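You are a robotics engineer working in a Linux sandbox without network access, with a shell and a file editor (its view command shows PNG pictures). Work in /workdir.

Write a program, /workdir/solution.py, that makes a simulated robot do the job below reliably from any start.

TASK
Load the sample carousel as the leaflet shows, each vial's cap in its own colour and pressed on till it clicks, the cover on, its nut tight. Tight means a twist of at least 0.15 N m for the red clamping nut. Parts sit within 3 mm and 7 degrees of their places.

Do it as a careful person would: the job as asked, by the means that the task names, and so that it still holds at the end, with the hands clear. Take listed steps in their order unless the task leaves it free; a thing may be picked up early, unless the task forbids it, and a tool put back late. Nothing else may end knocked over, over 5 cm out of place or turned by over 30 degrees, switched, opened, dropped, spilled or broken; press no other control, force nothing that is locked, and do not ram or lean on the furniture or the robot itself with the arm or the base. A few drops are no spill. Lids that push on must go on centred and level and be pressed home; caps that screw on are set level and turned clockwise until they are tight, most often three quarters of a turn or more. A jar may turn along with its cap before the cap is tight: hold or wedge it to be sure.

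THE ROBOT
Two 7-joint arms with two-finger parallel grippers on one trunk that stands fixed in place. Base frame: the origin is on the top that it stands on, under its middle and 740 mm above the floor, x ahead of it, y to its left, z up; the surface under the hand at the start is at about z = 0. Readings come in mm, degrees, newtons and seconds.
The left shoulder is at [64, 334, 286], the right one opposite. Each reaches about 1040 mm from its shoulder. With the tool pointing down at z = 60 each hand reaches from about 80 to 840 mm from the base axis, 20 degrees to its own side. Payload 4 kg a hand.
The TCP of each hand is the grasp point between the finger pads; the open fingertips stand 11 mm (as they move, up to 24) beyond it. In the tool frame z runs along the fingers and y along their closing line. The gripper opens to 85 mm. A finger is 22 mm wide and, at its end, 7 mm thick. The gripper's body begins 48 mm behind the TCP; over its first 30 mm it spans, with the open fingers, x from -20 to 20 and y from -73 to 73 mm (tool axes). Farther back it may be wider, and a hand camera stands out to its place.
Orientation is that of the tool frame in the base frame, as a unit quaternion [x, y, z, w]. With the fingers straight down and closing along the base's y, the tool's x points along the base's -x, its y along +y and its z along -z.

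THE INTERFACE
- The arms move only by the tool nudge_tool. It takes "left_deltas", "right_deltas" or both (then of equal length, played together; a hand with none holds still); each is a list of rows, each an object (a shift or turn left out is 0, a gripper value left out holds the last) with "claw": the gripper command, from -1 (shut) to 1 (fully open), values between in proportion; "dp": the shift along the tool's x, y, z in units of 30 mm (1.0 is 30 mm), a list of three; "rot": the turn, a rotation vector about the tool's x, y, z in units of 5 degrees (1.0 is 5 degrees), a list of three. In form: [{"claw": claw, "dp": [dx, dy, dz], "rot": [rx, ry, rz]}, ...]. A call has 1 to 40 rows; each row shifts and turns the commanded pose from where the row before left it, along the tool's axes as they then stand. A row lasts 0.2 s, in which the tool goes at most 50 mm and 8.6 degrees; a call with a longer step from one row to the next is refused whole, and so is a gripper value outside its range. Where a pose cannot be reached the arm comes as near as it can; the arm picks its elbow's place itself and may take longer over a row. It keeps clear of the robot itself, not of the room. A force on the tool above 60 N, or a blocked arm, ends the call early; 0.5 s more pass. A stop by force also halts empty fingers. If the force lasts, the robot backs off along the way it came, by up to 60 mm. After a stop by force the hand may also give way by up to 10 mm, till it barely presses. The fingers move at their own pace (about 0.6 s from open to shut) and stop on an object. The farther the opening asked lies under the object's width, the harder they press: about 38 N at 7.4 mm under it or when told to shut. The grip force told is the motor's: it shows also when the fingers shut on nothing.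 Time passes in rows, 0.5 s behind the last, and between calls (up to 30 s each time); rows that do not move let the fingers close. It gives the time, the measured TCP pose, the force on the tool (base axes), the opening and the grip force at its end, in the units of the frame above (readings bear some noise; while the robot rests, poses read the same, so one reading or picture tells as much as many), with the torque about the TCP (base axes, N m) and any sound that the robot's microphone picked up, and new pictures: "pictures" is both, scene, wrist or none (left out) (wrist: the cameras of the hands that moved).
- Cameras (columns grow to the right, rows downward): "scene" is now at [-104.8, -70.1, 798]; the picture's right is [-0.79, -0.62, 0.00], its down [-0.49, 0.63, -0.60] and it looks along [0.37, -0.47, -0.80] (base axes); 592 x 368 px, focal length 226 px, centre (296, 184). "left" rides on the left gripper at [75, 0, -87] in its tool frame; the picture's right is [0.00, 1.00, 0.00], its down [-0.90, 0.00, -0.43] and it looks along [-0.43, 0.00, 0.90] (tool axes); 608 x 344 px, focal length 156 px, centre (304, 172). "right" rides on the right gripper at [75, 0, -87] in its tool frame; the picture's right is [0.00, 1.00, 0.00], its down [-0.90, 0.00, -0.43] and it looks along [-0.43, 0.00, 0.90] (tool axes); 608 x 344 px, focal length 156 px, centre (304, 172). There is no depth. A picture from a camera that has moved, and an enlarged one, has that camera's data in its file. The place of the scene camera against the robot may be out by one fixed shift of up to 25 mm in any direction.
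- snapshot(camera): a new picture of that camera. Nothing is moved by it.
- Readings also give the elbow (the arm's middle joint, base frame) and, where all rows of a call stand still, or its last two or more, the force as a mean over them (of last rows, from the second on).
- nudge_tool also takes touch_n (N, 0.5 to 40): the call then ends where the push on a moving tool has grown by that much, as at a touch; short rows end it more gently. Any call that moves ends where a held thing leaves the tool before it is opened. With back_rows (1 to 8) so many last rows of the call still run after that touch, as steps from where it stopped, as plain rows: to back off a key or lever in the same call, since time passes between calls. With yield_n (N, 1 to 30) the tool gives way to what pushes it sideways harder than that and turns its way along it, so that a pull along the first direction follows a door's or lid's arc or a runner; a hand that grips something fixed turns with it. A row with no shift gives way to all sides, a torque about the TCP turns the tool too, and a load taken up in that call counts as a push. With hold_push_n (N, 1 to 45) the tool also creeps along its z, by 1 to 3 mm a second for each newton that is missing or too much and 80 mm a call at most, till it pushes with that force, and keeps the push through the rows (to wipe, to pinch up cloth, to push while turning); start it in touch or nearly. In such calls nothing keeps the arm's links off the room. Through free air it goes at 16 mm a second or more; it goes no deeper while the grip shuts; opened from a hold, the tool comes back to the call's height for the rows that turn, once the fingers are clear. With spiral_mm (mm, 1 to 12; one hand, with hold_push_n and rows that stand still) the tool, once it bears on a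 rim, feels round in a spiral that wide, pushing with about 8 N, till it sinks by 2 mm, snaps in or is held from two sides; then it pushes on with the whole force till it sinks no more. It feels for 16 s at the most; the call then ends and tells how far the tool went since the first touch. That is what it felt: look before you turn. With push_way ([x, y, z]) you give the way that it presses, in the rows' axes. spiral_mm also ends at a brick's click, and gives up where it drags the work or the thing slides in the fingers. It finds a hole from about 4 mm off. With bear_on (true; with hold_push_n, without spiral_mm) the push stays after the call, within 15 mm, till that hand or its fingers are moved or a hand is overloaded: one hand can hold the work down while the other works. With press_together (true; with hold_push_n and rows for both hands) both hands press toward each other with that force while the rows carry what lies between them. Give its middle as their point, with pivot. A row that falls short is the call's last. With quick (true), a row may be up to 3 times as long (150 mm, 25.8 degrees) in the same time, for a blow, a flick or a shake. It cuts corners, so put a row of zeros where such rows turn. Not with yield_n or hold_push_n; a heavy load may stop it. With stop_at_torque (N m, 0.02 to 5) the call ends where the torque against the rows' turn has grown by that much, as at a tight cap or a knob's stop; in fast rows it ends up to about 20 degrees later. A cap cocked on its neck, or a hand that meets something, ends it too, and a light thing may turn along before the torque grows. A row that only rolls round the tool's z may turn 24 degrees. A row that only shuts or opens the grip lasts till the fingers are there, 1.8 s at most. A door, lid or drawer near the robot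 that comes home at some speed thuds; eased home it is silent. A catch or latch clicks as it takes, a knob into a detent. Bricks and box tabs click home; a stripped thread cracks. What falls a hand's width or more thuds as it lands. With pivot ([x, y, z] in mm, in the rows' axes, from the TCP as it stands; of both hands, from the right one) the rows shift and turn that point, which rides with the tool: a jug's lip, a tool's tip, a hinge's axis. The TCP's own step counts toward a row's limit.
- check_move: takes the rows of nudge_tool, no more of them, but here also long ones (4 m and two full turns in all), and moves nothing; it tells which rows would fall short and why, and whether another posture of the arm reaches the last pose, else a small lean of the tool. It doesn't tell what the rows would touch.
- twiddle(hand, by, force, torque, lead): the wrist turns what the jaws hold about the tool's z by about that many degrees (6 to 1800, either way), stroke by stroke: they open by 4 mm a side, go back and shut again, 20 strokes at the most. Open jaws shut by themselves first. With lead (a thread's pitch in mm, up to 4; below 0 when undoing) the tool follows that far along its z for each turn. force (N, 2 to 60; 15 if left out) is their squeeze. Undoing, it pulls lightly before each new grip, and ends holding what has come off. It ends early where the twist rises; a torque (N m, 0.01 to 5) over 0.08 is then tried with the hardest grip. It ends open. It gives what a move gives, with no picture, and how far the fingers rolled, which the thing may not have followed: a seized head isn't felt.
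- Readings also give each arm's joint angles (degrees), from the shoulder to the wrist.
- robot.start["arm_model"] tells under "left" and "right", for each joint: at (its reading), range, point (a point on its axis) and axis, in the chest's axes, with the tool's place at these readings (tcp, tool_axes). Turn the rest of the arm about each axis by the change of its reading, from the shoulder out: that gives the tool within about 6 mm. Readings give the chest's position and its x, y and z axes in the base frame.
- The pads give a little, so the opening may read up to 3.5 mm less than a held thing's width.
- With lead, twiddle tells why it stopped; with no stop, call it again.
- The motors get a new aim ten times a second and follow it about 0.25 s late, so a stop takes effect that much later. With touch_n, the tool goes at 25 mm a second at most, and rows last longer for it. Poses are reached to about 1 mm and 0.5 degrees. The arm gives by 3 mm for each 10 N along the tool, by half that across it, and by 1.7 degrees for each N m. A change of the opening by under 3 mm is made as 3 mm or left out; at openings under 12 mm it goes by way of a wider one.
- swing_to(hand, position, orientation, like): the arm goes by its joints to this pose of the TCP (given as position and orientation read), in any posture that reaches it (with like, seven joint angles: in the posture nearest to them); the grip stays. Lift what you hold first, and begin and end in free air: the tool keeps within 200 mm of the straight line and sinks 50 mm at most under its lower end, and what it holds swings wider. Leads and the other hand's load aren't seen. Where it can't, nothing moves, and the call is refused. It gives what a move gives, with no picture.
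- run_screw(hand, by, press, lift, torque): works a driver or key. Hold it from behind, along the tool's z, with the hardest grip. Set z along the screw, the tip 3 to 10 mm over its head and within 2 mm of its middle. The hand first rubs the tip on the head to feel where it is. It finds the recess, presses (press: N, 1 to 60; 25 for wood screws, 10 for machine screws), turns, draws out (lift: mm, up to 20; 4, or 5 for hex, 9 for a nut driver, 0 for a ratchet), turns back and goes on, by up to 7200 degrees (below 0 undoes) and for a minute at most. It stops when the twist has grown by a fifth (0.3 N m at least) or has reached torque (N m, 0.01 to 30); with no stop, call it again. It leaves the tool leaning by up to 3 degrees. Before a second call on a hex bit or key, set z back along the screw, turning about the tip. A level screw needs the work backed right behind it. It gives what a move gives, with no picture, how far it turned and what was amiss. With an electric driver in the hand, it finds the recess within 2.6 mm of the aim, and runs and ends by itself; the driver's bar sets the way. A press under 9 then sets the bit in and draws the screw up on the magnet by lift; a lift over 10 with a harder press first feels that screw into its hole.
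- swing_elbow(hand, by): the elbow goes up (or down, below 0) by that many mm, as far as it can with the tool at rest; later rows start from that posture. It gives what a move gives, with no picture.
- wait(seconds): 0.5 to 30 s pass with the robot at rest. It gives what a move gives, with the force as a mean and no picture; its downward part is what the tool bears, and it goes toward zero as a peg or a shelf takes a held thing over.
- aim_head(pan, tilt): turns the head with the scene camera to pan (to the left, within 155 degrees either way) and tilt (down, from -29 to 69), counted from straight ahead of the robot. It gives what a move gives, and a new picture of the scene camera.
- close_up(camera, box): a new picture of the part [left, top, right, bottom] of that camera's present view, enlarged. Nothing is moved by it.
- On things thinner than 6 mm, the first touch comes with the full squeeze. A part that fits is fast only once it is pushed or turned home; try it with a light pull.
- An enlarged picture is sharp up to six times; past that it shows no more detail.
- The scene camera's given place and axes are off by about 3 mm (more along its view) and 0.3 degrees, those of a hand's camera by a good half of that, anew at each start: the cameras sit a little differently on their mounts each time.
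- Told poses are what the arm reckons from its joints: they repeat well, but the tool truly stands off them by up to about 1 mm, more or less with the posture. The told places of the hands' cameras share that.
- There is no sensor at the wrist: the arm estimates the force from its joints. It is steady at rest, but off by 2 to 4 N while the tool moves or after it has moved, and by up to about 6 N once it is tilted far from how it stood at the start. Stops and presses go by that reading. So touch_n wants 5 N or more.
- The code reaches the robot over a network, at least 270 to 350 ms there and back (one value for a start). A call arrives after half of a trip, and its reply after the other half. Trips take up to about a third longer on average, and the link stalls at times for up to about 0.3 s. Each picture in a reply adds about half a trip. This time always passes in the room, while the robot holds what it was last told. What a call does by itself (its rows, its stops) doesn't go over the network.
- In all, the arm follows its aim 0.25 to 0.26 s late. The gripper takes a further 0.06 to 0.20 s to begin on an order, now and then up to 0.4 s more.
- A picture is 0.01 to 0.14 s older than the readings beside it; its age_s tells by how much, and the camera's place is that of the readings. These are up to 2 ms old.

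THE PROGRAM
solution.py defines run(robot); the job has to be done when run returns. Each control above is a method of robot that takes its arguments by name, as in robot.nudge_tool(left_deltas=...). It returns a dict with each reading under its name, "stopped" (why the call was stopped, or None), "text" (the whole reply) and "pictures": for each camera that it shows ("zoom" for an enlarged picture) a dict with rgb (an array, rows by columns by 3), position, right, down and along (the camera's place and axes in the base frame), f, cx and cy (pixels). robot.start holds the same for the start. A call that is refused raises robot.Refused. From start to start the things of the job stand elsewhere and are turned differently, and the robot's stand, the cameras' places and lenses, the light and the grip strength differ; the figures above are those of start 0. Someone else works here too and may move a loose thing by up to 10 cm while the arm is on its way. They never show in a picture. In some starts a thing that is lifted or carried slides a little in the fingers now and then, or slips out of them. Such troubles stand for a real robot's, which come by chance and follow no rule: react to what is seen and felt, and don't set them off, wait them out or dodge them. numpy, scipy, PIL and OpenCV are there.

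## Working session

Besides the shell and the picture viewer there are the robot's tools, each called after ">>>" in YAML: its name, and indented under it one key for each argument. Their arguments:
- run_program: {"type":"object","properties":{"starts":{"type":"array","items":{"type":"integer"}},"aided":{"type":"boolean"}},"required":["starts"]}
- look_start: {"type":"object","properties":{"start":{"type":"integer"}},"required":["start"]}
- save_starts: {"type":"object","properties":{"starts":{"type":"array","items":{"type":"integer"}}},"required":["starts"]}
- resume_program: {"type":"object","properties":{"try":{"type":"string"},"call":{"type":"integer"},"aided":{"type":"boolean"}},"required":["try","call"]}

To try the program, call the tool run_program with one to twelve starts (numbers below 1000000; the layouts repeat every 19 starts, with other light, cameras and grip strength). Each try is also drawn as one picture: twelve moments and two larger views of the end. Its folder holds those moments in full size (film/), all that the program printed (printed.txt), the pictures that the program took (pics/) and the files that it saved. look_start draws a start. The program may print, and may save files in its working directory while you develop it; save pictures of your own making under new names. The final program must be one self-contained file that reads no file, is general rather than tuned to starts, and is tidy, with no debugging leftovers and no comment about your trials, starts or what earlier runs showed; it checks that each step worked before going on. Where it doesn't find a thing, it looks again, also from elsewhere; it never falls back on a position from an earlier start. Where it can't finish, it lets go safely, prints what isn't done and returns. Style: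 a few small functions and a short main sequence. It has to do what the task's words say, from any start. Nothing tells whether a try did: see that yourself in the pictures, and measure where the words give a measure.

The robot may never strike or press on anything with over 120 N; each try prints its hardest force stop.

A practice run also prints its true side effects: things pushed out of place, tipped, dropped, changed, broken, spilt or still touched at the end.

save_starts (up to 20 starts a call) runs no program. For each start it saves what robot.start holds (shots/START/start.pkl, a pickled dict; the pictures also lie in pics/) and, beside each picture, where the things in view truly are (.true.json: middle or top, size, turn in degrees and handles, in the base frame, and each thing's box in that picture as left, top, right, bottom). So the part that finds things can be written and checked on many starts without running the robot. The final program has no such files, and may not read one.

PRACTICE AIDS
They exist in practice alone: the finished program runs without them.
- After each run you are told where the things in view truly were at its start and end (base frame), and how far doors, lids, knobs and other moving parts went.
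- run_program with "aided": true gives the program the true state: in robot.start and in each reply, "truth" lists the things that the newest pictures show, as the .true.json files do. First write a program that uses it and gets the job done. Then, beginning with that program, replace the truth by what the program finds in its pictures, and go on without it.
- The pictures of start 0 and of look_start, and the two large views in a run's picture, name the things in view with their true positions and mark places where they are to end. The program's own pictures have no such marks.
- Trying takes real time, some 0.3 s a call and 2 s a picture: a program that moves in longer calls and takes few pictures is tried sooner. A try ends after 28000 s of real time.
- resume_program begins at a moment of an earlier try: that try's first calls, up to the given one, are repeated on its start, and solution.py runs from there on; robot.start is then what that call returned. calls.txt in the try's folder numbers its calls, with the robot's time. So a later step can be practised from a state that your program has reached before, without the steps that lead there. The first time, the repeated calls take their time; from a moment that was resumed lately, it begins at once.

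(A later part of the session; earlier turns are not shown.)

```bash
cd /workdir && wc -l src/*.py dev/*.py && cat src/a_base.py
```

```text
  192 src/a_base.py
  256 src/b_see.py
  153 src/c_find.py
   87 src/d_room.py
  190 src/e_look.py
  184 src/f_handle.py
  150 src/g_job.py
   49 dev/base.py
    5 dev/build.py
   24 dev/collect.py
    5 dev/data.py
   26 dev/evalfind.py
   47 dev/fitcar.py
   37 dev/hooks.py
   28 dev/lib.py
   10 dev/mont.py
   39 dev/tools.py
 1482 total
"""Loads the sample carousel with the right arm: vials, caps, cover and nut, in the leaflet's order.

Lengths are in mm. A pose is a 4 x 4 matrix; a part's pose has its origin in the middle of the
part's underside and its z along the part's axis.
"""
from collections import Counter
from copy import copy
from dataclasses import dataclass, field, replace
from itertools import combinations, product

import cv2
import numpy as np
from scipy import ndimage
from scipy.optimize import least_squares
from scipy.spatial.transform import Rotation

# The leaflet: colours of holes 1 to 7, counter-clockwise from the red pointer.
COLOURS = ["white", "blue", "blue", "orange", "green", "orange", "orange"]

SHOULDER = np.array([58.0, -335.0, 286.0])
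UP = np.array([0.0, 0.0, 1.0])
DOWNWARD = np.diag([-1.0, 1.0, -1.0, 1.0])
CAMERA = np.array([[0, -0.9026, -0.4305, 75], [1, 0, 0, 0], [0, -0.4305, 0.9026, -87.4], [0, 0, 0, 1]])


class Trouble(Exception):
    """A step that did not work."""


# ---------------------------------------------------------------- poses

def pose(shift=(0, 0, 0), turn=(0, 0, 0)):
    """The pose with this shift and this rotation vector (degrees)."""
    matrix = np.eye(4)
    matrix[:3, :3] = Rotation.from_rotvec(turn, degrees=True).as_matrix()
    matrix[:3, 3] = shift
    return matrix


def spin(angle):
    return pose(turn=(0, 0, angle))


def raised(start, height):
    return pose((0, 0, height)) @ start


def apply(matrix, points):
    return np.asarray(points) @ matrix[:3, :3].T + matrix[:3, 3]


def toward(angle):
    """Level unit vectors at these bearings (degrees)."""
    angle = np.radians(angle)
    return np.stack([np.cos(angle), np.sin(angle), 0 * angle], -1)


def ring(centre, radius, count=24):
    return np.asarray(centre) + radius * toward(np.arange(count) * 360 / count)


def bearing(vector):
    return np.degrees(np.arctan2(vector[1], vector[0]))


def tilt(axis):
    """The angle between a unit vector and straight up."""
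    return np.degrees(np.arccos(np.clip(axis[2], -1, 1)))


def tipping(axis):
    """The rotation vector that tips straight up onto this axis."""
    return toward(bearing(axis) + 90) * tilt(axis)


def distance(first, second):
    return np.linalg.norm(first[:3, 3] - second[:3, 3])


def upright(place, yaw):
    return pose(place) @ spin(yaw) @ DOWNWARD


def wrist(tool):
    return apply(tool, (0, 0, -310)) - SHOULDER


def split(tool):
    """A tool pose as radius and bearing from the shoulder, height, tipping, and yaw within the last joint's range."""
    out = tool[:3, 3] - SHOULDER
    lean = tipping(-tool[:3, 2])
    yaw = bearing((pose(turn=-lean) @ tool @ DOWNWARD)[:3, 0])
    outward = bearing(wrist(tool))
    return np.array([np.hypot(*out[:2]), bearing(out), out[2], *lean, outward + (yaw - outward) % 360])


def join(numbers):
    radius, angle, height, *lean, yaw = numbers
    return pose(SHOULDER + radius * toward(angle) + height * UP, lean) @ spin(yaw) @ DOWNWARD


def between(start, end, step, turn):
    """The poses after the start on the way to the end, at most a step and a turn apart."""
    first, way = split(start), split(end) - split(start)
    length = max(distance(start, end), np.radians(abs(way[1])) * (first[0] + max(way[0], 0)))
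    count = int(max(length / step, np.linalg.norm(way[3:]) / turn)) + 1
    return [join(first + way * i / count) for i in range(1, count + 1)]


def twist(tool):
    """About how far the last joint stands from its middle."""
    return abs(split(tool)[6] - bearing(wrist(tool)) - 180)


def within_reach(tool):
    """Whether the arm gets there with its elbow up and ahead of the shoulder, and no joint near its stop."""
    out, up = np.hypot(*wrist(tool)[:2]), wrist(tool)[2]
    ahead = out > 30 and np.hypot(out - 25, up - 420) > 314 or out > 340
    return ahead and 252 < np.hypot(out, up) < 728 and twist(tool) < 155


# ---------------------------------------------------------------- the arm

class Arm:
    """The right arm. It keeps track of the commanded pose, to which the robot adds the rows."""

    def __init__(self, robot):
        self.robot = robot
        self.reply = robot.start
        self.aim = self.pose

    @property
    def pose(self):
        turn = Rotation.from_quat(self.reply["right_orientation"]).as_rotvec(degrees=True)
        return pose(self.reply["right_position"], turn)

    @property
    def opening(self):
        return self.reply["right_gripper_width"]

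    def rows(self, goals, step, turn):
        rows, last = [], self.aim
        for goal in goals:
            for here in between(last, goal, step, turn):
                change, last = np.linalg.inv(last) @ here, here
                rotation = Rotation.from_matrix(change[:3, :3]).as_rotvec(degrees=True)
                rows.append({"dp": (change[:3, 3] / 30).tolist(), "rot": (rotation / 5).tolist()})
        return rows

    def play(self, rows, **options):
        for i in range(0, len(rows), 40):
            self.reply = self.robot.nudge_tool(right_deltas=rows[i:i + 40], **options)
            if self.reply["stopped"]:
                break

    def move(self, *goals, step=35, **options):
        """Goes through these poses and tells whether it arrived."""
        self.play(self.rows(goals, step, 8), **options)
        miss = split(self.pose) - split(goals[-1])
        arrived = not self.reply["stopped"] and distance(self.pose, goals[-1]) < 2.2 and np.linalg.norm(miss[3:]) < 1.5
        self.aim = join(split(goals[-1]) + 0.25 * miss) if arrived else self.pose
        return arrived

    def settle(self, goal):
        """Goes to a pose near by, as exactly as the readings allow."""
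        for _ in range(3):
            if distance(self.pose, goal) > 0.25 and not self.reply["stopped"]:
                self.aim = self.pose
                self.move(goal, step=20)

    def rise(self, height):
        """Goes straight up, out of touch."""
        self.move(raised(self.aim, height), step=12)
        self.aim = self.pose

    def can_reach(self, *goals):
        reply = self.robot.check_move(right_deltas=[row for row in self.rows(goals, 150, 25) if row])
        return "right hand would fall short" not in reply

    def grip(self, width):
        self.play([{"claw": float(np.clip(width / 42.5 - 1, -1, 1))}])

    def picture(self, points=None):
        """A picture of the hand camera, enlarged to just hold these points."""
        if points is None:
            return self.robot.snapshot(camera="right")["pictures"]["right"]
        seen = apply(np.linalg.inv(self.pose @ CAMERA), points)
        pixels = np.clip(155.8 * seen[:, :2] / np.maximum(seen[:, 2:], 1) + (304, 172), 0, (608, 344))
        size = np.array([608, 344]) * max(*np.ptp(pixels, axis=0) / (608, 344), 1 / 6)
        corner = np.clip((pixels.min(0) + pixels.max(0) - size) / 2, 0, (608, 344) - size)
        box = np.round([*corner, *(corner + size)]).astype(int).tolist()
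        return self.robot.close_up(camera="right", box=box)["pictures"]["zoom"]
```

```bash
cd /workdir && cat src/b_see.py src/c_find.py
```

```text
# ---------------------------------------------------------------- pictures

# Tints are (log red/green, log blue/green), counted from the bench's own tint.
TINTS = {"blue": (-0.3, 0.57), "green": (-0.48, -0.42), "orange": (0.62, -0.52), "red": (1.0, 0.05),
                "amber": (0.27, -0.33)}


@dataclass
class Camera:
    """What is learnt about the hand camera: its offset from the told pose, and how it shows the bench."""
    offset: np.ndarray = field(default_factory=pose)
    bench: np.ndarray = field(default_factory=lambda: np.zeros(3))


class View:
    """A picture, held as tint and log brightness, with the pose it was taken from."""

    def __init__(self, picture, camera):
        self.camera, self.f = camera, picture["f"]
        self.centre = np.array([picture["cx"], picture["cy"]]) - 0.5
        self.told = np.eye(4)
        self.told[:3] = np.transpose([picture[key] for key in ("right", "down", "along", "position")])
        logs = np.log(cv2.GaussianBlur(picture["rgb"].astype(np.float32), (0, 0), 0.6) + 4)
        self.shades = logs @ np.float32([[1, 0, 1 / 3], [-1, -1, 1 / 3], [0, 1, 1 / 3]])

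    @property
    def pose(self):
        return self.told @ self.camera.offset

    def pixels(self, points):
        seen = apply(np.linalg.inv(self.pose), points)
        return np.float32(self.f * seen[..., :2] / np.maximum(seen[..., 2:], 1e-3) + self.centre)

    def sample(self, points):
        """The shades seen at a two-dimensional array of points; not a number outside the picture."""
        shades = cv2.remap(self.shades, self.pixels(points), None, cv2.INTER_LINEAR, borderValue=(np.nan,) * 3)
        return shades - np.float32(self.camera.bench)

    def shows(self, point):
        return all(0 < self.pixels(point)) and all(self.pixels(point) < self.shades.shape[1::-1])

    def without(self, *bodies):
        """The view with all blanked that these bodies, each given by points, may hide."""
        view, mask = copy(self), np.zeros(self.shades.shape[:2], np.uint8)
        for points in bodies:
            cv2.fillConvexPoly(mask, cv2.convexHull(np.int32(self.pixels(points).clip(-9999, 9999))), 1)
        view.shades = np.where(mask[..., None], np.float32(np.nan), self.shades)
        return view


def likeness(shades, colour):
    """How much each shade looks like the colour, or like the bench, from 0 to 1."""
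    a, b, light = np.moveaxis(shades, -1, 0)
    if colour in TINTS:
        p, q = TINTS[colour]
        return np.clip((a * p + b * q - 1.3 * abs(a * q - b * p)) / (p * p + q * q) * 1.4, 0, 1)
    if colour == "white":
        label = np.minimum(20 * (a - b) + 1.2, 4 + 3 * light).clip(0, 0.6)
        return np.clip(np.minimum.reduce([np.maximum(label, 6 * light - 0.5), 16 * (a + b) - 0.7, 3.5 - 14 * a]), 0, 1)
    return np.exp(-(np.hypot(a, b) / 0.065) ** 3) * np.clip(4.2 + 3 * light, 0, 1)


# ---------------------------------------------------------------- shapes

@dataclass(frozen=True)
class Kind:
    """A round part: its radius and height, the coloured band, the band that is gripped, and a spot on its top."""
    name: str
    radius: float
    height: float
    band: tuple
    grip: tuple = ()
    spot: float = 0
    solid: bool = True

    def outline(self, eye):
        """Lines that run counter-clockwise round the coloured face, as seen from the eye."""
        low, high = self.band
        half = np.degrees(np.arccos(min(1, self.radius / np.hypot(*eye[:2]))))
        left, right = bearing(eye) - half, bearing(eye) + half
        lines = [arc(self.radius, low, left, right - 360 * (self.solid and eye[2] < low)),
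                 arc(self.radius, high, right, left + 360 * (self.solid and eye[2] > high))]
        steps = int((high - low) * np.hypot(*eye[:2]) / np.linalg.norm(eye) / 1.5) + 2
        lines += [np.linspace(lines[i][-1], lines[1 - i][0], steps) for i in (0, 1)]
        if self.spot and eye[2] > self.height:
            lines.append(arc(self.spot, self.height, 360, 0, 1.5))
        return lines

    def surface(self):
        """Points all over the part."""
        side = [(self.radius, z) for z in np.linspace(0, self.height, int(self.height / 2))]
        ends = product(np.arange(1, self.radius, 2), (0, self.height))
        return np.vstack([arc(radius, z, 0, 360) for radius, z in [*side, *ends]])


def arc(radius, z, start, end, step=2.0, centre=(0, 0, 0)):
    count = int(np.radians(abs(end - start)) * radius / step) + 2
    return radius * toward(np.linspace(start, end, count)) + UP * z + centre


def rectangle(left, front, right, back, z):
    corners = [(left, front, z), (right, front, z), (right, back, z), (left, back, z)]
    return [np.linspace(corners[i - 1], corners[i], 24)[1:-1] for i in range(4)]


class Cover(Kind):
    """The hub, and the clear disc round it."""

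    def outline(self, eye):
        return super().outline(eye) + [line[::3] for line in DISC.outline(eye)]

    def surface(self):
        return np.vstack([super().surface(), DISC.surface()])


class Carousel:
    name, radius, top, floor, tip = "carousel", 72, 24, 7.5, 99
    holes = 52 * toward(45 * np.arange(8))

    def outline(self, eye):
        rims = [arc(11.8, self.top, 0, 360, 4, hole) for hole in self.holes]
        return rims + [arc(self.radius, self.top, 0, 360, 6), arc(12.1, 63.5, 0, 360, 3), arc(3.2, self.tip, 0, 360)]

    def surface(self):
        steps = [(self.radius, self.top), (12, 64), (4, self.tip)]
        return np.vstack([ring(UP * z, r, 240) for radius, z in steps for r in np.arange(radius, 0, -1.5)])


class Tray:
    name, floor = "tray", 6
    rack, plate = (-88, 0, 88, 88, 20), (-90, -91, 90, 90, 6)
    holes = np.array([(x, y, 0) for x in (-66.6, -22.2, 22.2, 66.6) for y in (21.8, 66.2)])

    def outline(self, eye):
        rims = [arc(12, 20, 0, 360, 6, hole) for hole in self.holes]
        return rims + rectangle(*self.rack) + rectangle(*self.plate)

    def surface(self):
        studs = [arc(radius, 10, 0, 360, 1, -hole) for hole in self.holes for radius in (2, 4, 6, 8)]
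        return np.vstack(studs + [np.mgrid[left:right + 1, front:back + 1, z:z + 1].reshape(3, -1).T
                                  for left, front, right, back, z in (self.rack, self.plate)])


VIAL = Kind("vial", 11.2, 47, (6, 35), (24, 39), solid=False)
SUNK_VIAL = replace(VIAL, band=(16.5, 35))
CAP = Kind("cap", 12.5, 12, (0.3, 11.3), (0, 12), 4.5)
DISC = Kind("disc", 76, 16, (0, 16))
COVER = Cover("cover", 16.6, 34, (16, 33.5), (17, 34), 4.5)
NUT = Kind("nut", 15.6, 16, (0.8, 15.3), (0, 16))
CAROUSEL, TRAY = Carousel(), Tray()


@dataclass(eq=False)
class Thing:
    kind: object
    colour: str
    pose: np.ndarray
    score: float = 0

    @property
    def name(self):
        return f"{self.colour} {self.kind.name}" if self.colour in COLOURS else self.kind.name

    @property
    def middle(self):
        return apply(self.pose, UP * self.kind.height / 2)

    @property
    def lowest(self):
        upright = self.pose[2, 2]
        return self.middle[2] - abs(upright) * self.kind.height / 2 - np.hypot(*self.pose[:2, 2]) * self.kind.radius

    @property
    def points(self):
        return apply(self.pose, self.kind.surface())

    def moved(self, matrix):
        return replace(self, pose=matrix @ self.pose)


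# ---------------------------------------------------------------- fitting shapes to pictures

FREE = (30, 30, 30, 40, 40, 40)
LEVEL = (30, 30, 0.01, 0.01, 0.01, 30)
SEATED = (1, 1, 0.2, 0.5, 0.5, 1)
SHIFTED = (5, 5, 0.01, 0.01, 0.01, 0.01)
GRIPPED = (3, 0.1, 1, 0.1, 6, 0.1)


def edges(thing, view, reach):
    """Outline points, the way across the outline at each, how far off an edge lies, its clearness and blur."""
    eye = view.pose[:3, 3]
    lines = [apply(thing.pose, line) for line in thing.kind.outline(apply(np.linalg.inv(thing.pose), eye))]
    points = np.vstack([(line[1:] + line[:-1]) / 2 for line in lines])
    across = np.cross(points - eye, np.vstack([np.diff(line, axis=0) for line in lines]))
    across /= np.linalg.norm(across, axis=1, keepdims=True) + 1e-9
    pixel = abs((thing.pose[:3, 3] - eye) @ view.pose[:3, 2]) / view.f
    step = max(reach / 14, 0.6 * pixel)
    offsets = step * np.arange(-int(reach / step) - 5, int(reach / step) + 6)
    shades = view.sample(points[:, None] + offsets[:, None] * across[:, None])
    seen = ~np.isnan(shades).any((1, 2))
    points, across, shades = points[seen], across[seen], shades[seen]
    slope = ndimage.gaussian_filter1d(shades * (1, 1, 0.3), 1.2, axis=1, order=1)
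    strength = np.linalg.norm(slope, axis=2)
    fitting = np.ones_like(strength)
    if thing.colour in TINTS:
        like = ndimage.uniform_filter1d(likeness(shades, thing.colour), 3, axis=1)
        fitting = np.roll(like, 3, 1) * (1.1 - np.roll(like, -3, 1))
    elif thing.colour == "white":
        fitting = np.roll(np.clip(1.8 - 6 * np.linalg.norm(shades[..., :2] - 0.07, axis=2), 0.1, 1), 3, 1)
    peaks = (strength >= np.roll(strength, 1, 1)) & (strength > np.roll(strength, -1, 1))
    merit = np.sqrt(strength) * fitting * peaks * np.exp(-0.7 * (offsets / reach) ** 2)
    each, best = np.arange(len(points)), merit[:, 4:-4].argmax(1) + 4
    before, at, after = (strength[each, best + i] for i in (-1, 0, 1))
    between = np.clip((after - before) / (2 * (2 * at - before - after) + 1e-9), -0.5, 0.5)
    clear = np.minimum(at / 0.012, 1) ** 2 * np.minimum(fitting[each, best] * 2.5, 1) * peaks[each, best]
    return points, across, offsets[best] + step * between, clear, np.full(len(points), 0.12 + 0.5 * pixel)


def fit(thing, views, slack=FREE, reach=6, calibrate=False):
    """The thing moved so that its outline lies on the edges in the views; its score is the share that does.

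    Slack is how far it may plausibly be off, in x, y, z (mm) and about them (degrees). Each view may
    also be off by a little shift of its own. With calibrate the camera's offset is fitted too.
    """
    views = [view for view in views if view.shows(thing.pose[:3, 3])]
    if not views:
        return replace(thing, score=0)
    drifts = np.repeat([distance(view.pose, thing.pose) / 400 for view in views], 3)
    stiffness = 1 / np.array([*slack, *((5, 5, 5, 0.2, 0.2, 0.2) if calibrate else (1e-6,) * 6), *drifts]) ** 2
    total = np.zeros(len(stiffness))
    for span in np.geomspace(reach, 1.5, 6):
        rows, found = [], []
        for i, view in enumerate(views):
            shifted = replace(thing, pose=pose(total[12 + 3 * i:][:3]) @ thing.pose)
            points, across, *rest = edges(shifted, view, span)
            own = np.radians(np.cross(points - thing.pose[:3, 3], across))
            eye = np.radians(np.cross(points - view.pose[:3, 3], across))
            rows.append(np.hstack([across, own, -across @ view.pose[:3, :3], -eye @ view.pose[:3, :3],
                                   np.kron(np.eye(len(views))[i], across)]))
            found.append(rest)
        rows, (offsets, clear, blur) = np.vstack(rows), np.hstack(found)
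        change = np.zeros(len(total))
        for width in (span, span / 3, span / 6, span / 6):
            weights = clear / (1 + ((offsets - rows @ change) / (blur + width)) ** 2) ** 2 / (blur + span / 8) ** 2
            change = np.linalg.solve(rows.T * weights @ rows + np.diag(stiffness),
                                     rows.T @ (weights * offsets) - stiffness * total)
        total += change
        origin = pose(thing.pose[:3, 3])
        thing = replace(thing, pose=origin @ pose(change[:3], change[3:6]) @ np.linalg.inv(origin) @ thing.pose)
        if calibrate:
            views[0].camera.offset = views[0].camera.offset @ pose(change[6:9], change[9:12])
    hits = clear * (abs(offsets - rows @ change) < 0.2 + 1.3 * blur)
    return replace(thing, score=hits.sum() / max(len(hits), 30))


# ---------------------------------------------------------------- finding things

def grid(centre, span, cell):
    x, y = np.mgrid[-span:span:cell, -span:span:cell]
    return np.stack([x + centre[0], y + centre[1], 0.0 * x], -1)


def seeds(views, colour, area, heights, size, count):
    """The places in an area where the views agree best on a patch of this colour, about so many cells wide."""
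    layers = []
    for z in heights:
        votes = np.array([likeness(view.sample(area + UP * z), colour) for view in views])
        layers.append(np.nansum(votes, 0) / np.maximum(np.isfinite(votes).sum(0), len(views) / 2))
    near, wide = (ndimage.gaussian_filter(np.array(layers), (0, s, s)) for s in (size / 4, size))
    patch = (near - wide).max(0)
    peaks = np.argwhere((patch == ndimage.maximum_filter(patch, int(size))) & (patch > 0.1))
    peaks = sorted(peaks, key=lambda at: -patch[tuple(at)])[:count]
    return [area[i, j] + UP * heights[(near - wide)[:, i, j].argmax()] for i, j in peaks]


def sockets(holder):
    """The poses of vials that stand in the holes of the tray or the carousel."""
    return [pose(place) for place in apply(holder.pose, holder.kind.holes + UP * holder.kind.floor)]


def placed(kind, colour, middle, axis):
    """The thing with the middle of its coloured band at this place."""
    return Thing(kind, colour, pose(middle, tipping(axis)) @ pose(-UP * np.mean(kind.band)))


def printed_end(vial, views):
    """Above zero if the label has its print toward the vial's mouth, as it should."""
    def unevenness(view, heights):
        side = bearing(apply(np.linalg.inv(vial.pose), view.pose[:3, 3]))
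        patch = np.array([arc(VIAL.radius, z, side - 60, side + 60, 0.5) for z in heights])
        return abs(np.diff(view.sample(apply(vial.pose, patch))[..., 2], axis=0)).mean()

    heights = np.arange(22, 33, 0.7)
    return np.nansum([unevenness(view, heights) - unevenness(view, sum(VIAL.band) - heights) for view in views])


def closed_end(lid, views):
    """Above zero if a cap or the nut has its red middle at the top, as it should."""
    votes = []
    for view, (sign, z) in product(views, ((1, lid.kind.height), (-1, 0))):
        sight = apply(np.linalg.inv(lid.pose), view.pose[:3, 3])
        if sign * sight[2] > 0.3 * np.linalg.norm(sight):
            shades = view.sample(apply(lid.pose, ring(UP * z, 2.5))[None])
            votes.append(sign * (np.mean(likeness(shades, "red") * (shades[..., 2] > -1.1)) - 0.4))
    return np.nansum(votes)


def right_way_round(thing, views):
    if thing.kind is VIAL and thing.pose[2, 2] > 0.98 or (closed_end if thing.kind.solid else printed_end)(thing, views) >= 0:
        return thing
    return fit(replace(thing, pose=thing.pose @ pose(UP * sum(thing.kind.band), (180, 0, 0))), views, FREE, 3)


def plausibility(thing):
    """The score, less something for a thing that would float or sink, and for white, which any edge may pass for."""
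    amiss = 0.05 * max(0, -3 - thing.lowest) + 0.03 * max(0, thing.lowest - 26)
    return thing.score - amiss - 0.15 * (thing.colour == "white")


def settled(thing):
    """The thing put flat on the bench, the tray or the rack, if that is how it nearly lies."""
    axis = thing.pose[:3, 2]
    slant = 90 * round(tilt(axis) / 90)
    flat = replace(thing, pose=pose(thing.middle, toward(bearing(axis) + 90) * slant) @ pose(-UP * thing.kind.height / 2))
    gap = min((top - flat.lowest for top in (0, TRAY.floor, TRAY.rack[-1])), key=abs)
    return replace(flat, pose=raised(flat.pose, gap)) if abs(tilt(axis) - slant) < 4.5 and abs(gap) < 3 else thing


def identify(views, kinds, colour, seed):
    """The kind and pose that explain the colour at the seed best: standing if that fits, else any way up."""
    found = [fit(Thing(kind, colour, pose([*seed[:2], 3])), views, FREE, 7) for kind in kinds]
    if max(map(plausibility, found)) < 0.75:
        middle = np.array([*seed[:2], max(seed[2], 12)])
        found += [fit(placed(kind, colour, middle, axis), views, FREE, 7) for kind in kinds
                  for axis in (UP, *toward(np.arange(0, 180, 30)))]
    found = [fit(thing, views, FREE, 5) for thing in sorted(found, key=plausibility)[-2:]]
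    thing = right_way_round(max(found, key=plausibility), views)
    return settled(replace(thing, score=plausibility(thing)))


def vial_in(hole, views, colours):
    """The vial that stands in a hole of the rack, if any; a white one must also brighten the hole."""
    mouth = apply(hole, [ring(14 * UP, radius) for radius in (2, 5, 8)])
    dark = np.nanmean([view.sample(mouth)[..., 2] for view in views]) < -0.55
    guesses = [Thing(SUNK_VIAL, colour, hole) for colour in colours if colour != "white" or not dark]
    return best_of(guesses, views, SEATED, 3, 0.55)


def find_parts(views, centre, holes, possible):
    """The vials and caps round the centre, at places that are possible and that all the views show."""
    def in_sight(point):
        return np.linalg.norm((point - centre)[:2]) < 100 and all(view.shows(point) for view in views)

    colours = list(dict.fromkeys(COLOURS))
    found = [vial for hole in holes if in_sight(apply(hole, 25 * UP)) and (vial := vial_in(hole, views, colours))]
    for colour in colours:
        for seed in seeds(views, colour, grid(centre, 100, 2), range(3, 40, 4), 10, 8):
            new = all(part.score < 0.6 or np.linalg.norm((part.middle - seed)[:2]) > 18 for part in found)
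            if new and in_sight(seed) and possible(seed):
                found.append(identify(views, (CAP, VIAL), colour, seed))
    return distinct(part for part in found if part.score > 0.5 and in_sight(part.middle))


def distinct(parts):
    """The parts, the surest first, without those that would fill the place of a surer one."""
    kept = []
    for part in sorted(parts, key=lambda part: -part.score):
        if all(np.linalg.norm(part.middle - other.middle) > 17 for other in kept):
            kept.append(part)
    return kept


def best_of(guesses, views, slack, reach, least):
    """The guess that fits the views best, if it scores at least so much."""
    things = [fit(guess, views, slack, reach) for guess in guesses]
    return max((thing for thing in things if thing.score >= least), key=lambda thing: thing.score, default=None)


def pointer_bearing(views, middle):
    rims = np.array([ring(middle + UP * z, radius, 180) for radius in (75, 78, 81) for z in (3, 9)])
    red = np.nansum([likeness(view.sample(rims), "red") for view in views], (0, 1))
    return 2.0 * ndimage.gaussian_filter1d(red, 2, mode="wrap").argmax()


def find_carousel(views, prints):
    middles = [middle for middle, size, _ in prints if abs(size - 138).max() < 16]
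    guesses = [Thing(CAROUSEL, None, pose(middle, (0, 0, pointer_bearing(views, middle)))) for middle in middles]
    return best_of(guesses, views, LEVEL, 7, 0.3)


def find_tray(views, prints):
    guesses = [Thing(TRAY, None, pose(middle, (0, 0, turn + quarter))) for middle, size, turn in prints
               if abs(size - 186).max() < 20 for quarter in (0, 90, 180, 270)]
    return best_of(guesses, views, LEVEL, 9, 0.3)


def find_cover(views):
    discs = [Thing(DISC, "amber", pose([*seed[:2], 6])) for seed in seeds(views, "amber", AREA, [22], 34, 3)]
    guesses = [Thing(COVER, None, fit(disc, views, LEVEL, 20).pose) for disc in discs]
    return best_of(guesses, views, (30, 30, 2, 2, 2, 1), 4, 0.3)


def find_nut(views, possible):
    places = filter(possible, seeds(views, "red", AREA, range(8, 30, 4), 7, 12))
    guesses = [Thing(NUT, "red", pose([*place[:2], 5])) for place in places]
    return best_of(guesses, views, (30, 30, 6, 15, 15, 15), 7, 0.3)
```

```bash
cd /workdir && cat src/d_room.py src/e_look.py
```

```text
# ---------------------------------------------------------------- free room

AREA = grid((480, -520), 520, 4)


def disc(radius):
    return cv2.getStructuringElement(cv2.MORPH_ELLIPSE, (2 * radius + 1,) * 2)


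def bench_shade(views):
    """The most common pale green of the views."""
    shades = np.vstack([view.sample(AREA).reshape(-1, 3) for view in views]) + views[0].camera.bench
    shade = np.array([-0.08, -0.08, 5.0])
    for spread in (0.12, 0.08, 0.05):
        shade = np.median(shades[np.linalg.norm((shades - shade) * (1, 1, 0.08), axis=1) < spread], 0)
    return shade


def footprints(views):
    """Masks of the area: where large things hide the bench, and where small ones do."""
    bare = np.nansum([likeness(view.sample(AREA + 5 * UP), "bench") for view in views], 0)
    taken = cv2.medianBlur(np.uint8(bare < 1.3), 3)
    large = cv2.morphologyEx(taken, cv2.MORPH_OPEN, disc(8))
    return large, cv2.morphologyEx(taken & (1 - cv2.dilate(large, disc(2))), cv2.MORPH_OPEN, disc(1))


def boxes(mask):
    """The middle, size and turn of each patch in a mask."""
    contours = cv2.findContours(mask, cv2.RETR_LIST, cv2.CHAIN_APPROX_NONE)[0]
    found = [cv2.minAreaRect(np.float32(AREA[line[:, 0, 1], line[:, 0, 0], :2])) for line in contours]
    return [(np.array([*middle, 0]), np.add(size, 4), turn) for middle, size, turn in found]


def surroundings(large, known, back):
    """The heights of all else, taken to rise toward the back as steeply as a leaflet stand; -1 off the bench."""
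    patches, foreign = ndimage.label(large)[0], large > 0
    for thing, reach in known:
        off = np.linalg.norm(AREA - thing.pose[:3, 3], axis=2)
        foreign &= (patches != patches.flat[off.argmin()]) | (off > reach)
    gaps = ndimage.label(~foreign)[0]
    bench = gaps == np.bincount(gaps[~foreign]).argmax()
    heights = np.float32(np.where(bench, 6 * large, -1))
    for step in range(100, 0, -1):
        heights[~bench & ndimage.shift(bench, step * back[:2], order=0)] = min(20 + 7 * step, 280)
    heights[np.linalg.norm(AREA - SHOULDER * (1, 1, 0), axis=2) < 60] = 280
    return heights.repeat(4, 0).repeat(4, 1)


class Room:
    """A height map in millimetre cells, grown sideways by several margins."""

    def __init__(self, ground, things):
        heights = ground.copy()
        for thing in things:
            points = thing.points
            np.maximum.at(heights, self.cells(points), points[:, 2])
        self.maps = np.stack([cv2.dilate(heights, disc(margin)) for margin in (1, 2, 3, 5, 8)], -1)

    @staticmethod
    def cells(points):
        return tuple(np.clip(points[:, :2] - AREA[0, 0, :2] + 2, 0, 4 * len(AREA) - 1).astype(int).T)

    def depth(self, points):
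        """For each margin, how far the points would have to rise to be clear."""
        return (self.maps[self.cells(points)] - points[:, 2:]).max(0)

    def margin(self, points):
        """How many of the margins the points keep."""
        return int((self.depth(points) < -1.5).sum())


def fingertip(opening):
    return np.interp(opening, (25, 50, 85), (24.5, 21.3, 11))


def hand(opening, gripped=85):
    """Points all over the hand, in the tool frame, with the fingertips as far out as they come on closing."""
    tip, gap = fingertip(min(opening, gripped)), opening / 2
    finger = [(-11, 11, gap, gap + 7, tip - 8, tip, 2), (-11, 11, gap, gap + 13, tip - 20, tip - 9, 3),
              (-13, 13, gap, gap + 22, -18, tip - 24, 4), (-16, 16, gap, gap + 33, -45, -18, 5)]
    body = [(-24, 24, 0, 76, -80, -43, 8), (50, 110, 0, 50, -125, -75, 12), (-60, 60, 0, 50, -150, -66, 14),
            (-55, 95, 0, 55, -330, -145, 25)]
    points = np.vstack([list(product(*(np.linspace(box[i], box[i + 1], int((box[i + 1] - box[i]) / box[6]) + 2)
                                       for i in (0, 2, 4)))) for box in finger + body])
    return np.vstack([points, points * (1, -1, 1)])


# ---------------------------------------------------------------- looking and travelling

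# Where the whole bench is looked at from: radius and bearing from the shoulder, and the hand's turn.
ROUND = [(500, -65, 100), (350, -70, 130), (350, -35, 180), (350, 5, 200), (550, 3, 255), (630, -12, 270),
         (630, -32, 270), (630, -32, 90), (630, -52, 90)]


class Workplace:
    """The arm, and what is known of the things on the bench."""

    def __init__(self, robot):
        self.arm, self.camera = Arm(robot), Camera()
        self.ground = np.zeros((4 * len(AREA),) * 2, np.float32)
        self.carousel = self.tray = self.held = self.doubt = None
        self.loose, self.loaded = [], []

    def load(self):
        """What is in the carousel so far."""
        return [thing.moved(self.carousel.pose) for thing in self.loaded]

    def room(self, without=None):
        things = [self.carousel, self.tray, *self.loose, *self.load()]
        return Room(self.ground, [thing for thing in things if thing and thing is not without])

    def possible(self, point):
        """Whether a loose part may lie at this point."""
        taken = any(np.linalg.norm((thing.middle - point)[:2]) < 14 for thing in self.load())
        return 0 <= self.ground[Room.cells(point[None])][0] < 10 and not taken

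    def view(self, points=None):
        view = View(self.arm.picture(points), self.camera)
        KEEP(self, view)  #dev
        return view

    def clear_view(self, points, *hiding):
        """A view of the points with the fingers, what they hold and these things blanked."""
        fingers = np.array([point for point in hand(self.arm.opening) if point[2] > -46])
        bodies = [apply(self.arm.pose, fingers[side * fingers[:, 1] > 0]) for side in (1, -1)]
        if self.held:
            bodies.append(apply(self.arm.pose @ self.held.pose, Kind.surface(self.held.kind)))
        return self.view(points).without(*bodies, *(apply(thing.pose, Kind.surface(thing.kind)) for thing in hiding))

    def travel(self, goal):
        """Takes the hand to the goal, or as low over it as is safe even if a part or the carousel has been moved."""
        def safe_height(tool):
            points = apply(tool, cloud)
            near = self.carousel and np.linalg.norm(points[:, :2] - self.carousel.pose[:2, 3], axis=1) < 110
            below = (np.where(near, CAROUSEL.tip + 8, 62) - points[:, 2]).max()
            return tool[2, 3] + max(0, below, room.depth(points)[-1] + 10)

        cloud, room = hand(self.arm.opening), self.room()
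        if self.held:
            cloud = np.vstack([cloud, self.held.points[::5]])
        path = [self.arm.aim, *between(self.arm.aim, goal, 25, 8)]
        heights = [safe_height(tool) for tool in path]
        path = [raised(tool, z - tool[2, 3]) for tool, z in zip(path, ndimage.maximum_filter1d(heights, 5))]
        lift = [path[:1]] if distance(path[0], self.arm.aim) > 8 else []
        for leg in *lift, [*path[1:], raised(goal, heights[-1] - goal[2, 3])]:
            self.arm.move(*leg)
            if self.arm.reply["stopped"]:
                raise Trouble(f"the arm was stopped on its way: {self.arm.reply['stopped']}")

    def lookouts(self, point):
        """Three poses from which the camera sees the point from different sides, clear of the fingers."""
        room, cloud, options = self.room(), hand(85), []
        for side in range(0, 360, 20):
            for away in (140, 190, 240, 300):
                eye = np.array([*point[:2], 255]) + away * toward(side)
                tools = [upright(eye, side + turn) @ pose(-CAMERA[:3, 3]) for turn in (100, -100)]
                tools = [tool for tool in tools if within_reach(tool) and room.depth(apply(tool, cloud))[-1] < -15]
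                if tools:
                    options.append((toward(side), away, min(tools, key=twist)))
                    break

        def merit(trio):
            spread = min(np.linalg.norm(first[0] - second[0]) for first, second in combinations(trio, 2))
            return spread - sum(away / 600 + twist(tool) / 2000 for _, away, tool in trio)

        tools = sorted((tool for *_, tool in max(combinations(options, 3), key=merit, default=())),
                       key=lambda tool: split(tool)[6])
        return tools[::-1] if tools and split(self.arm.aim)[6] > split(tools[1])[6] else tools

    def look_at(self, point, span):
        """Views of what is round the point, from three sides."""
        views = []
        for tool in self.lookouts(point):
            self.travel(tool)
            views.append(self.view(np.vstack([ring([*point[:2], z], span) for z in (0, 45)])))
        if not views:
            raise Trouble("a thing lies out of sight")
        return views

    def look_round(self):
        """Views of the whole bench from high up."""
        views = []
        self.travel(raised(self.arm.aim, min(330 - self.arm.aim[2, 3], 80)))
        for radius, angle, turn in ROUND:
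            self.travel(upright(SHOULDER + radius * toward(angle) + 44 * UP, angle + turn))
            views.append(self.view())
        return views

    def calibrate(self):
        """Looks at the carousel with the hand turned four ways, which tells how the camera sits."""
        middle, views = self.carousel.pose[:3, 3], []
        for turn in (45, 135, 225, 315):
            self.travel(upright(middle + 170 * UP, bearing(middle - SHOULDER) + turn) @ pose((-40, 0, 0)))
            views.append(self.view(np.vstack([ring(middle + 24 * UP, 92), middle + 104 * UP])))
        for reach in (6, 2):
            self.carousel = fit(self.carousel, views, LEVEL, reach, calibrate=True)
        return self.carousel.score > 0.7

    def explore(self):
        """Finds the carousel, the tray and the cover, and maps what else is on the bench."""
        self.carousel, self.camera.offset = None, pose()
        views = self.look_round()
        self.camera.bench = bench_shade(views)
        large, small = footprints(views)
        self.carousel, self.tray = find_carousel(views, boxes(large)), find_tray(views, boxes(large))
        first = self.carousel
        if not (self.carousel and self.tray and self.calibrate()):
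            raise Trouble("the carousel and the tray were not both found")
        self.tray, cover = fit(self.tray, views, LEVEL, 4), find_cover(views)
        if not cover:
            raise Trouble("the cover was not found")
        self.ground = surroundings(large, [(first, 85), (self.tray, 135), (cover, 175)], self.tray.pose[:3, 1])
        self.loose = [cover]
        self.survey(small)

    def missing(self):
        """The names of the vials and caps that are neither loaded nor found."""
        names = Counter(f"{colour} {kind.name}" for colour in COLOURS for kind in (VIAL, CAP))
        return names - Counter(thing.name for thing in (*self.loaded, *self.loose))

    def examine(self, spot):
        """Looks round a spot for vials and caps, and keeps the surest of each name that are still needed."""
        found = find_parts(self.look_at(spot, 85), spot, sockets(self.tray), self.possible)
        parts = distinct([*found, *(thing for thing in self.loose if thing.colour in COLOURS)])
        self.loose = [thing for thing in self.loose if thing.colour not in COLOURS]
        for part in parts:
            if part.name in self.missing():
                self.loose.append(part)
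        NOTE("examine", spot, [(part.name, part.middle, tilt(part.pose[:3, 2]), part.score) for part in found])  #dev

    def survey(self, small):
        """Looks over the tray, at the small footprints and round the tray, till no vial or cap is missing."""
        middle = self.tray.pose[:3, 3]
        specks = sorted((place for place, size, _ in boxes(small) if size.max() < 90 and self.possible(place)),
                        key=lambda place: np.linalg.norm(place - middle))
        near = [place for place in specks if np.linalg.norm(place - middle) < 240]
        spots = [*apply(self.tray.pose, [(-48, 48, 0), (48, 48, 0), (48, -48, 0), (-48, -48, 0)]), *near,
                 *ring(middle, 170, 8), *specks[len(near):][:8], self.carousel.pose[:3, 3]]
        done = []
        for spot in spots:
            if self.missing() and all(np.linalg.norm(spot - other) > 62 for other in done):
                done.append(spot)
                if self.lookouts(spot):
                    self.examine(spot)

    def search(self, kind):
        """Looks over the whole bench again for the carousel, and for things of this kind."""
        views = self.look_round()
        large, small = footprints(views)
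        self.carousel = find_carousel(views, boxes(large)) or self.carousel
        if kind in (VIAL, CAP):
            self.survey(small)
        elif kind in (COVER, NUT):
            self.inspect(find_cover(views) if kind is COVER else find_nut(views, self.possible))

    def inspect(self, rough):
        """Measures the cover or the nut from near by."""
        if rough:
            self.loose = [thing for thing in self.loose if thing.kind is not rough.kind]
            views = self.look_at(rough.middle, 90 if rough.kind is COVER else 50)
            thing = settled(fit(rough, views, FREE, 9)) if rough.kind is COVER else identify(views, [NUT], "red", rough.middle)
            NOTE("inspect", thing.name, thing.pose[:3, 3], tilt(thing.pose[:3, 2]), thing.score)  #dev
            if thing.score > 0.5:
                self.loose.append(thing)

    def track_carousel(self):
        """Measures the carousel from where the hand is, and tells whether it is still about where it was."""
        middle = self.carousel.pose[:3, 3]
        view = self.clear_view(np.vstack([ring(middle + 24 * UP, 80), middle + 104 * UP]), *self.load())
        seen = fit(self.carousel, [view], (30, 30, 0.01, 0.01, 0.01, 5), 5)
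        NOTE("track", seen.score, seen.pose[:2, 3] - middle[:2], bearing(seen.pose[:, 0]) - bearing(self.carousel.pose[:, 0]))  #dev
        SHOW(view, seen)  #dev
        if seen.score > 0.55:
            self.carousel = seen
        return seen.score > 0.55
```

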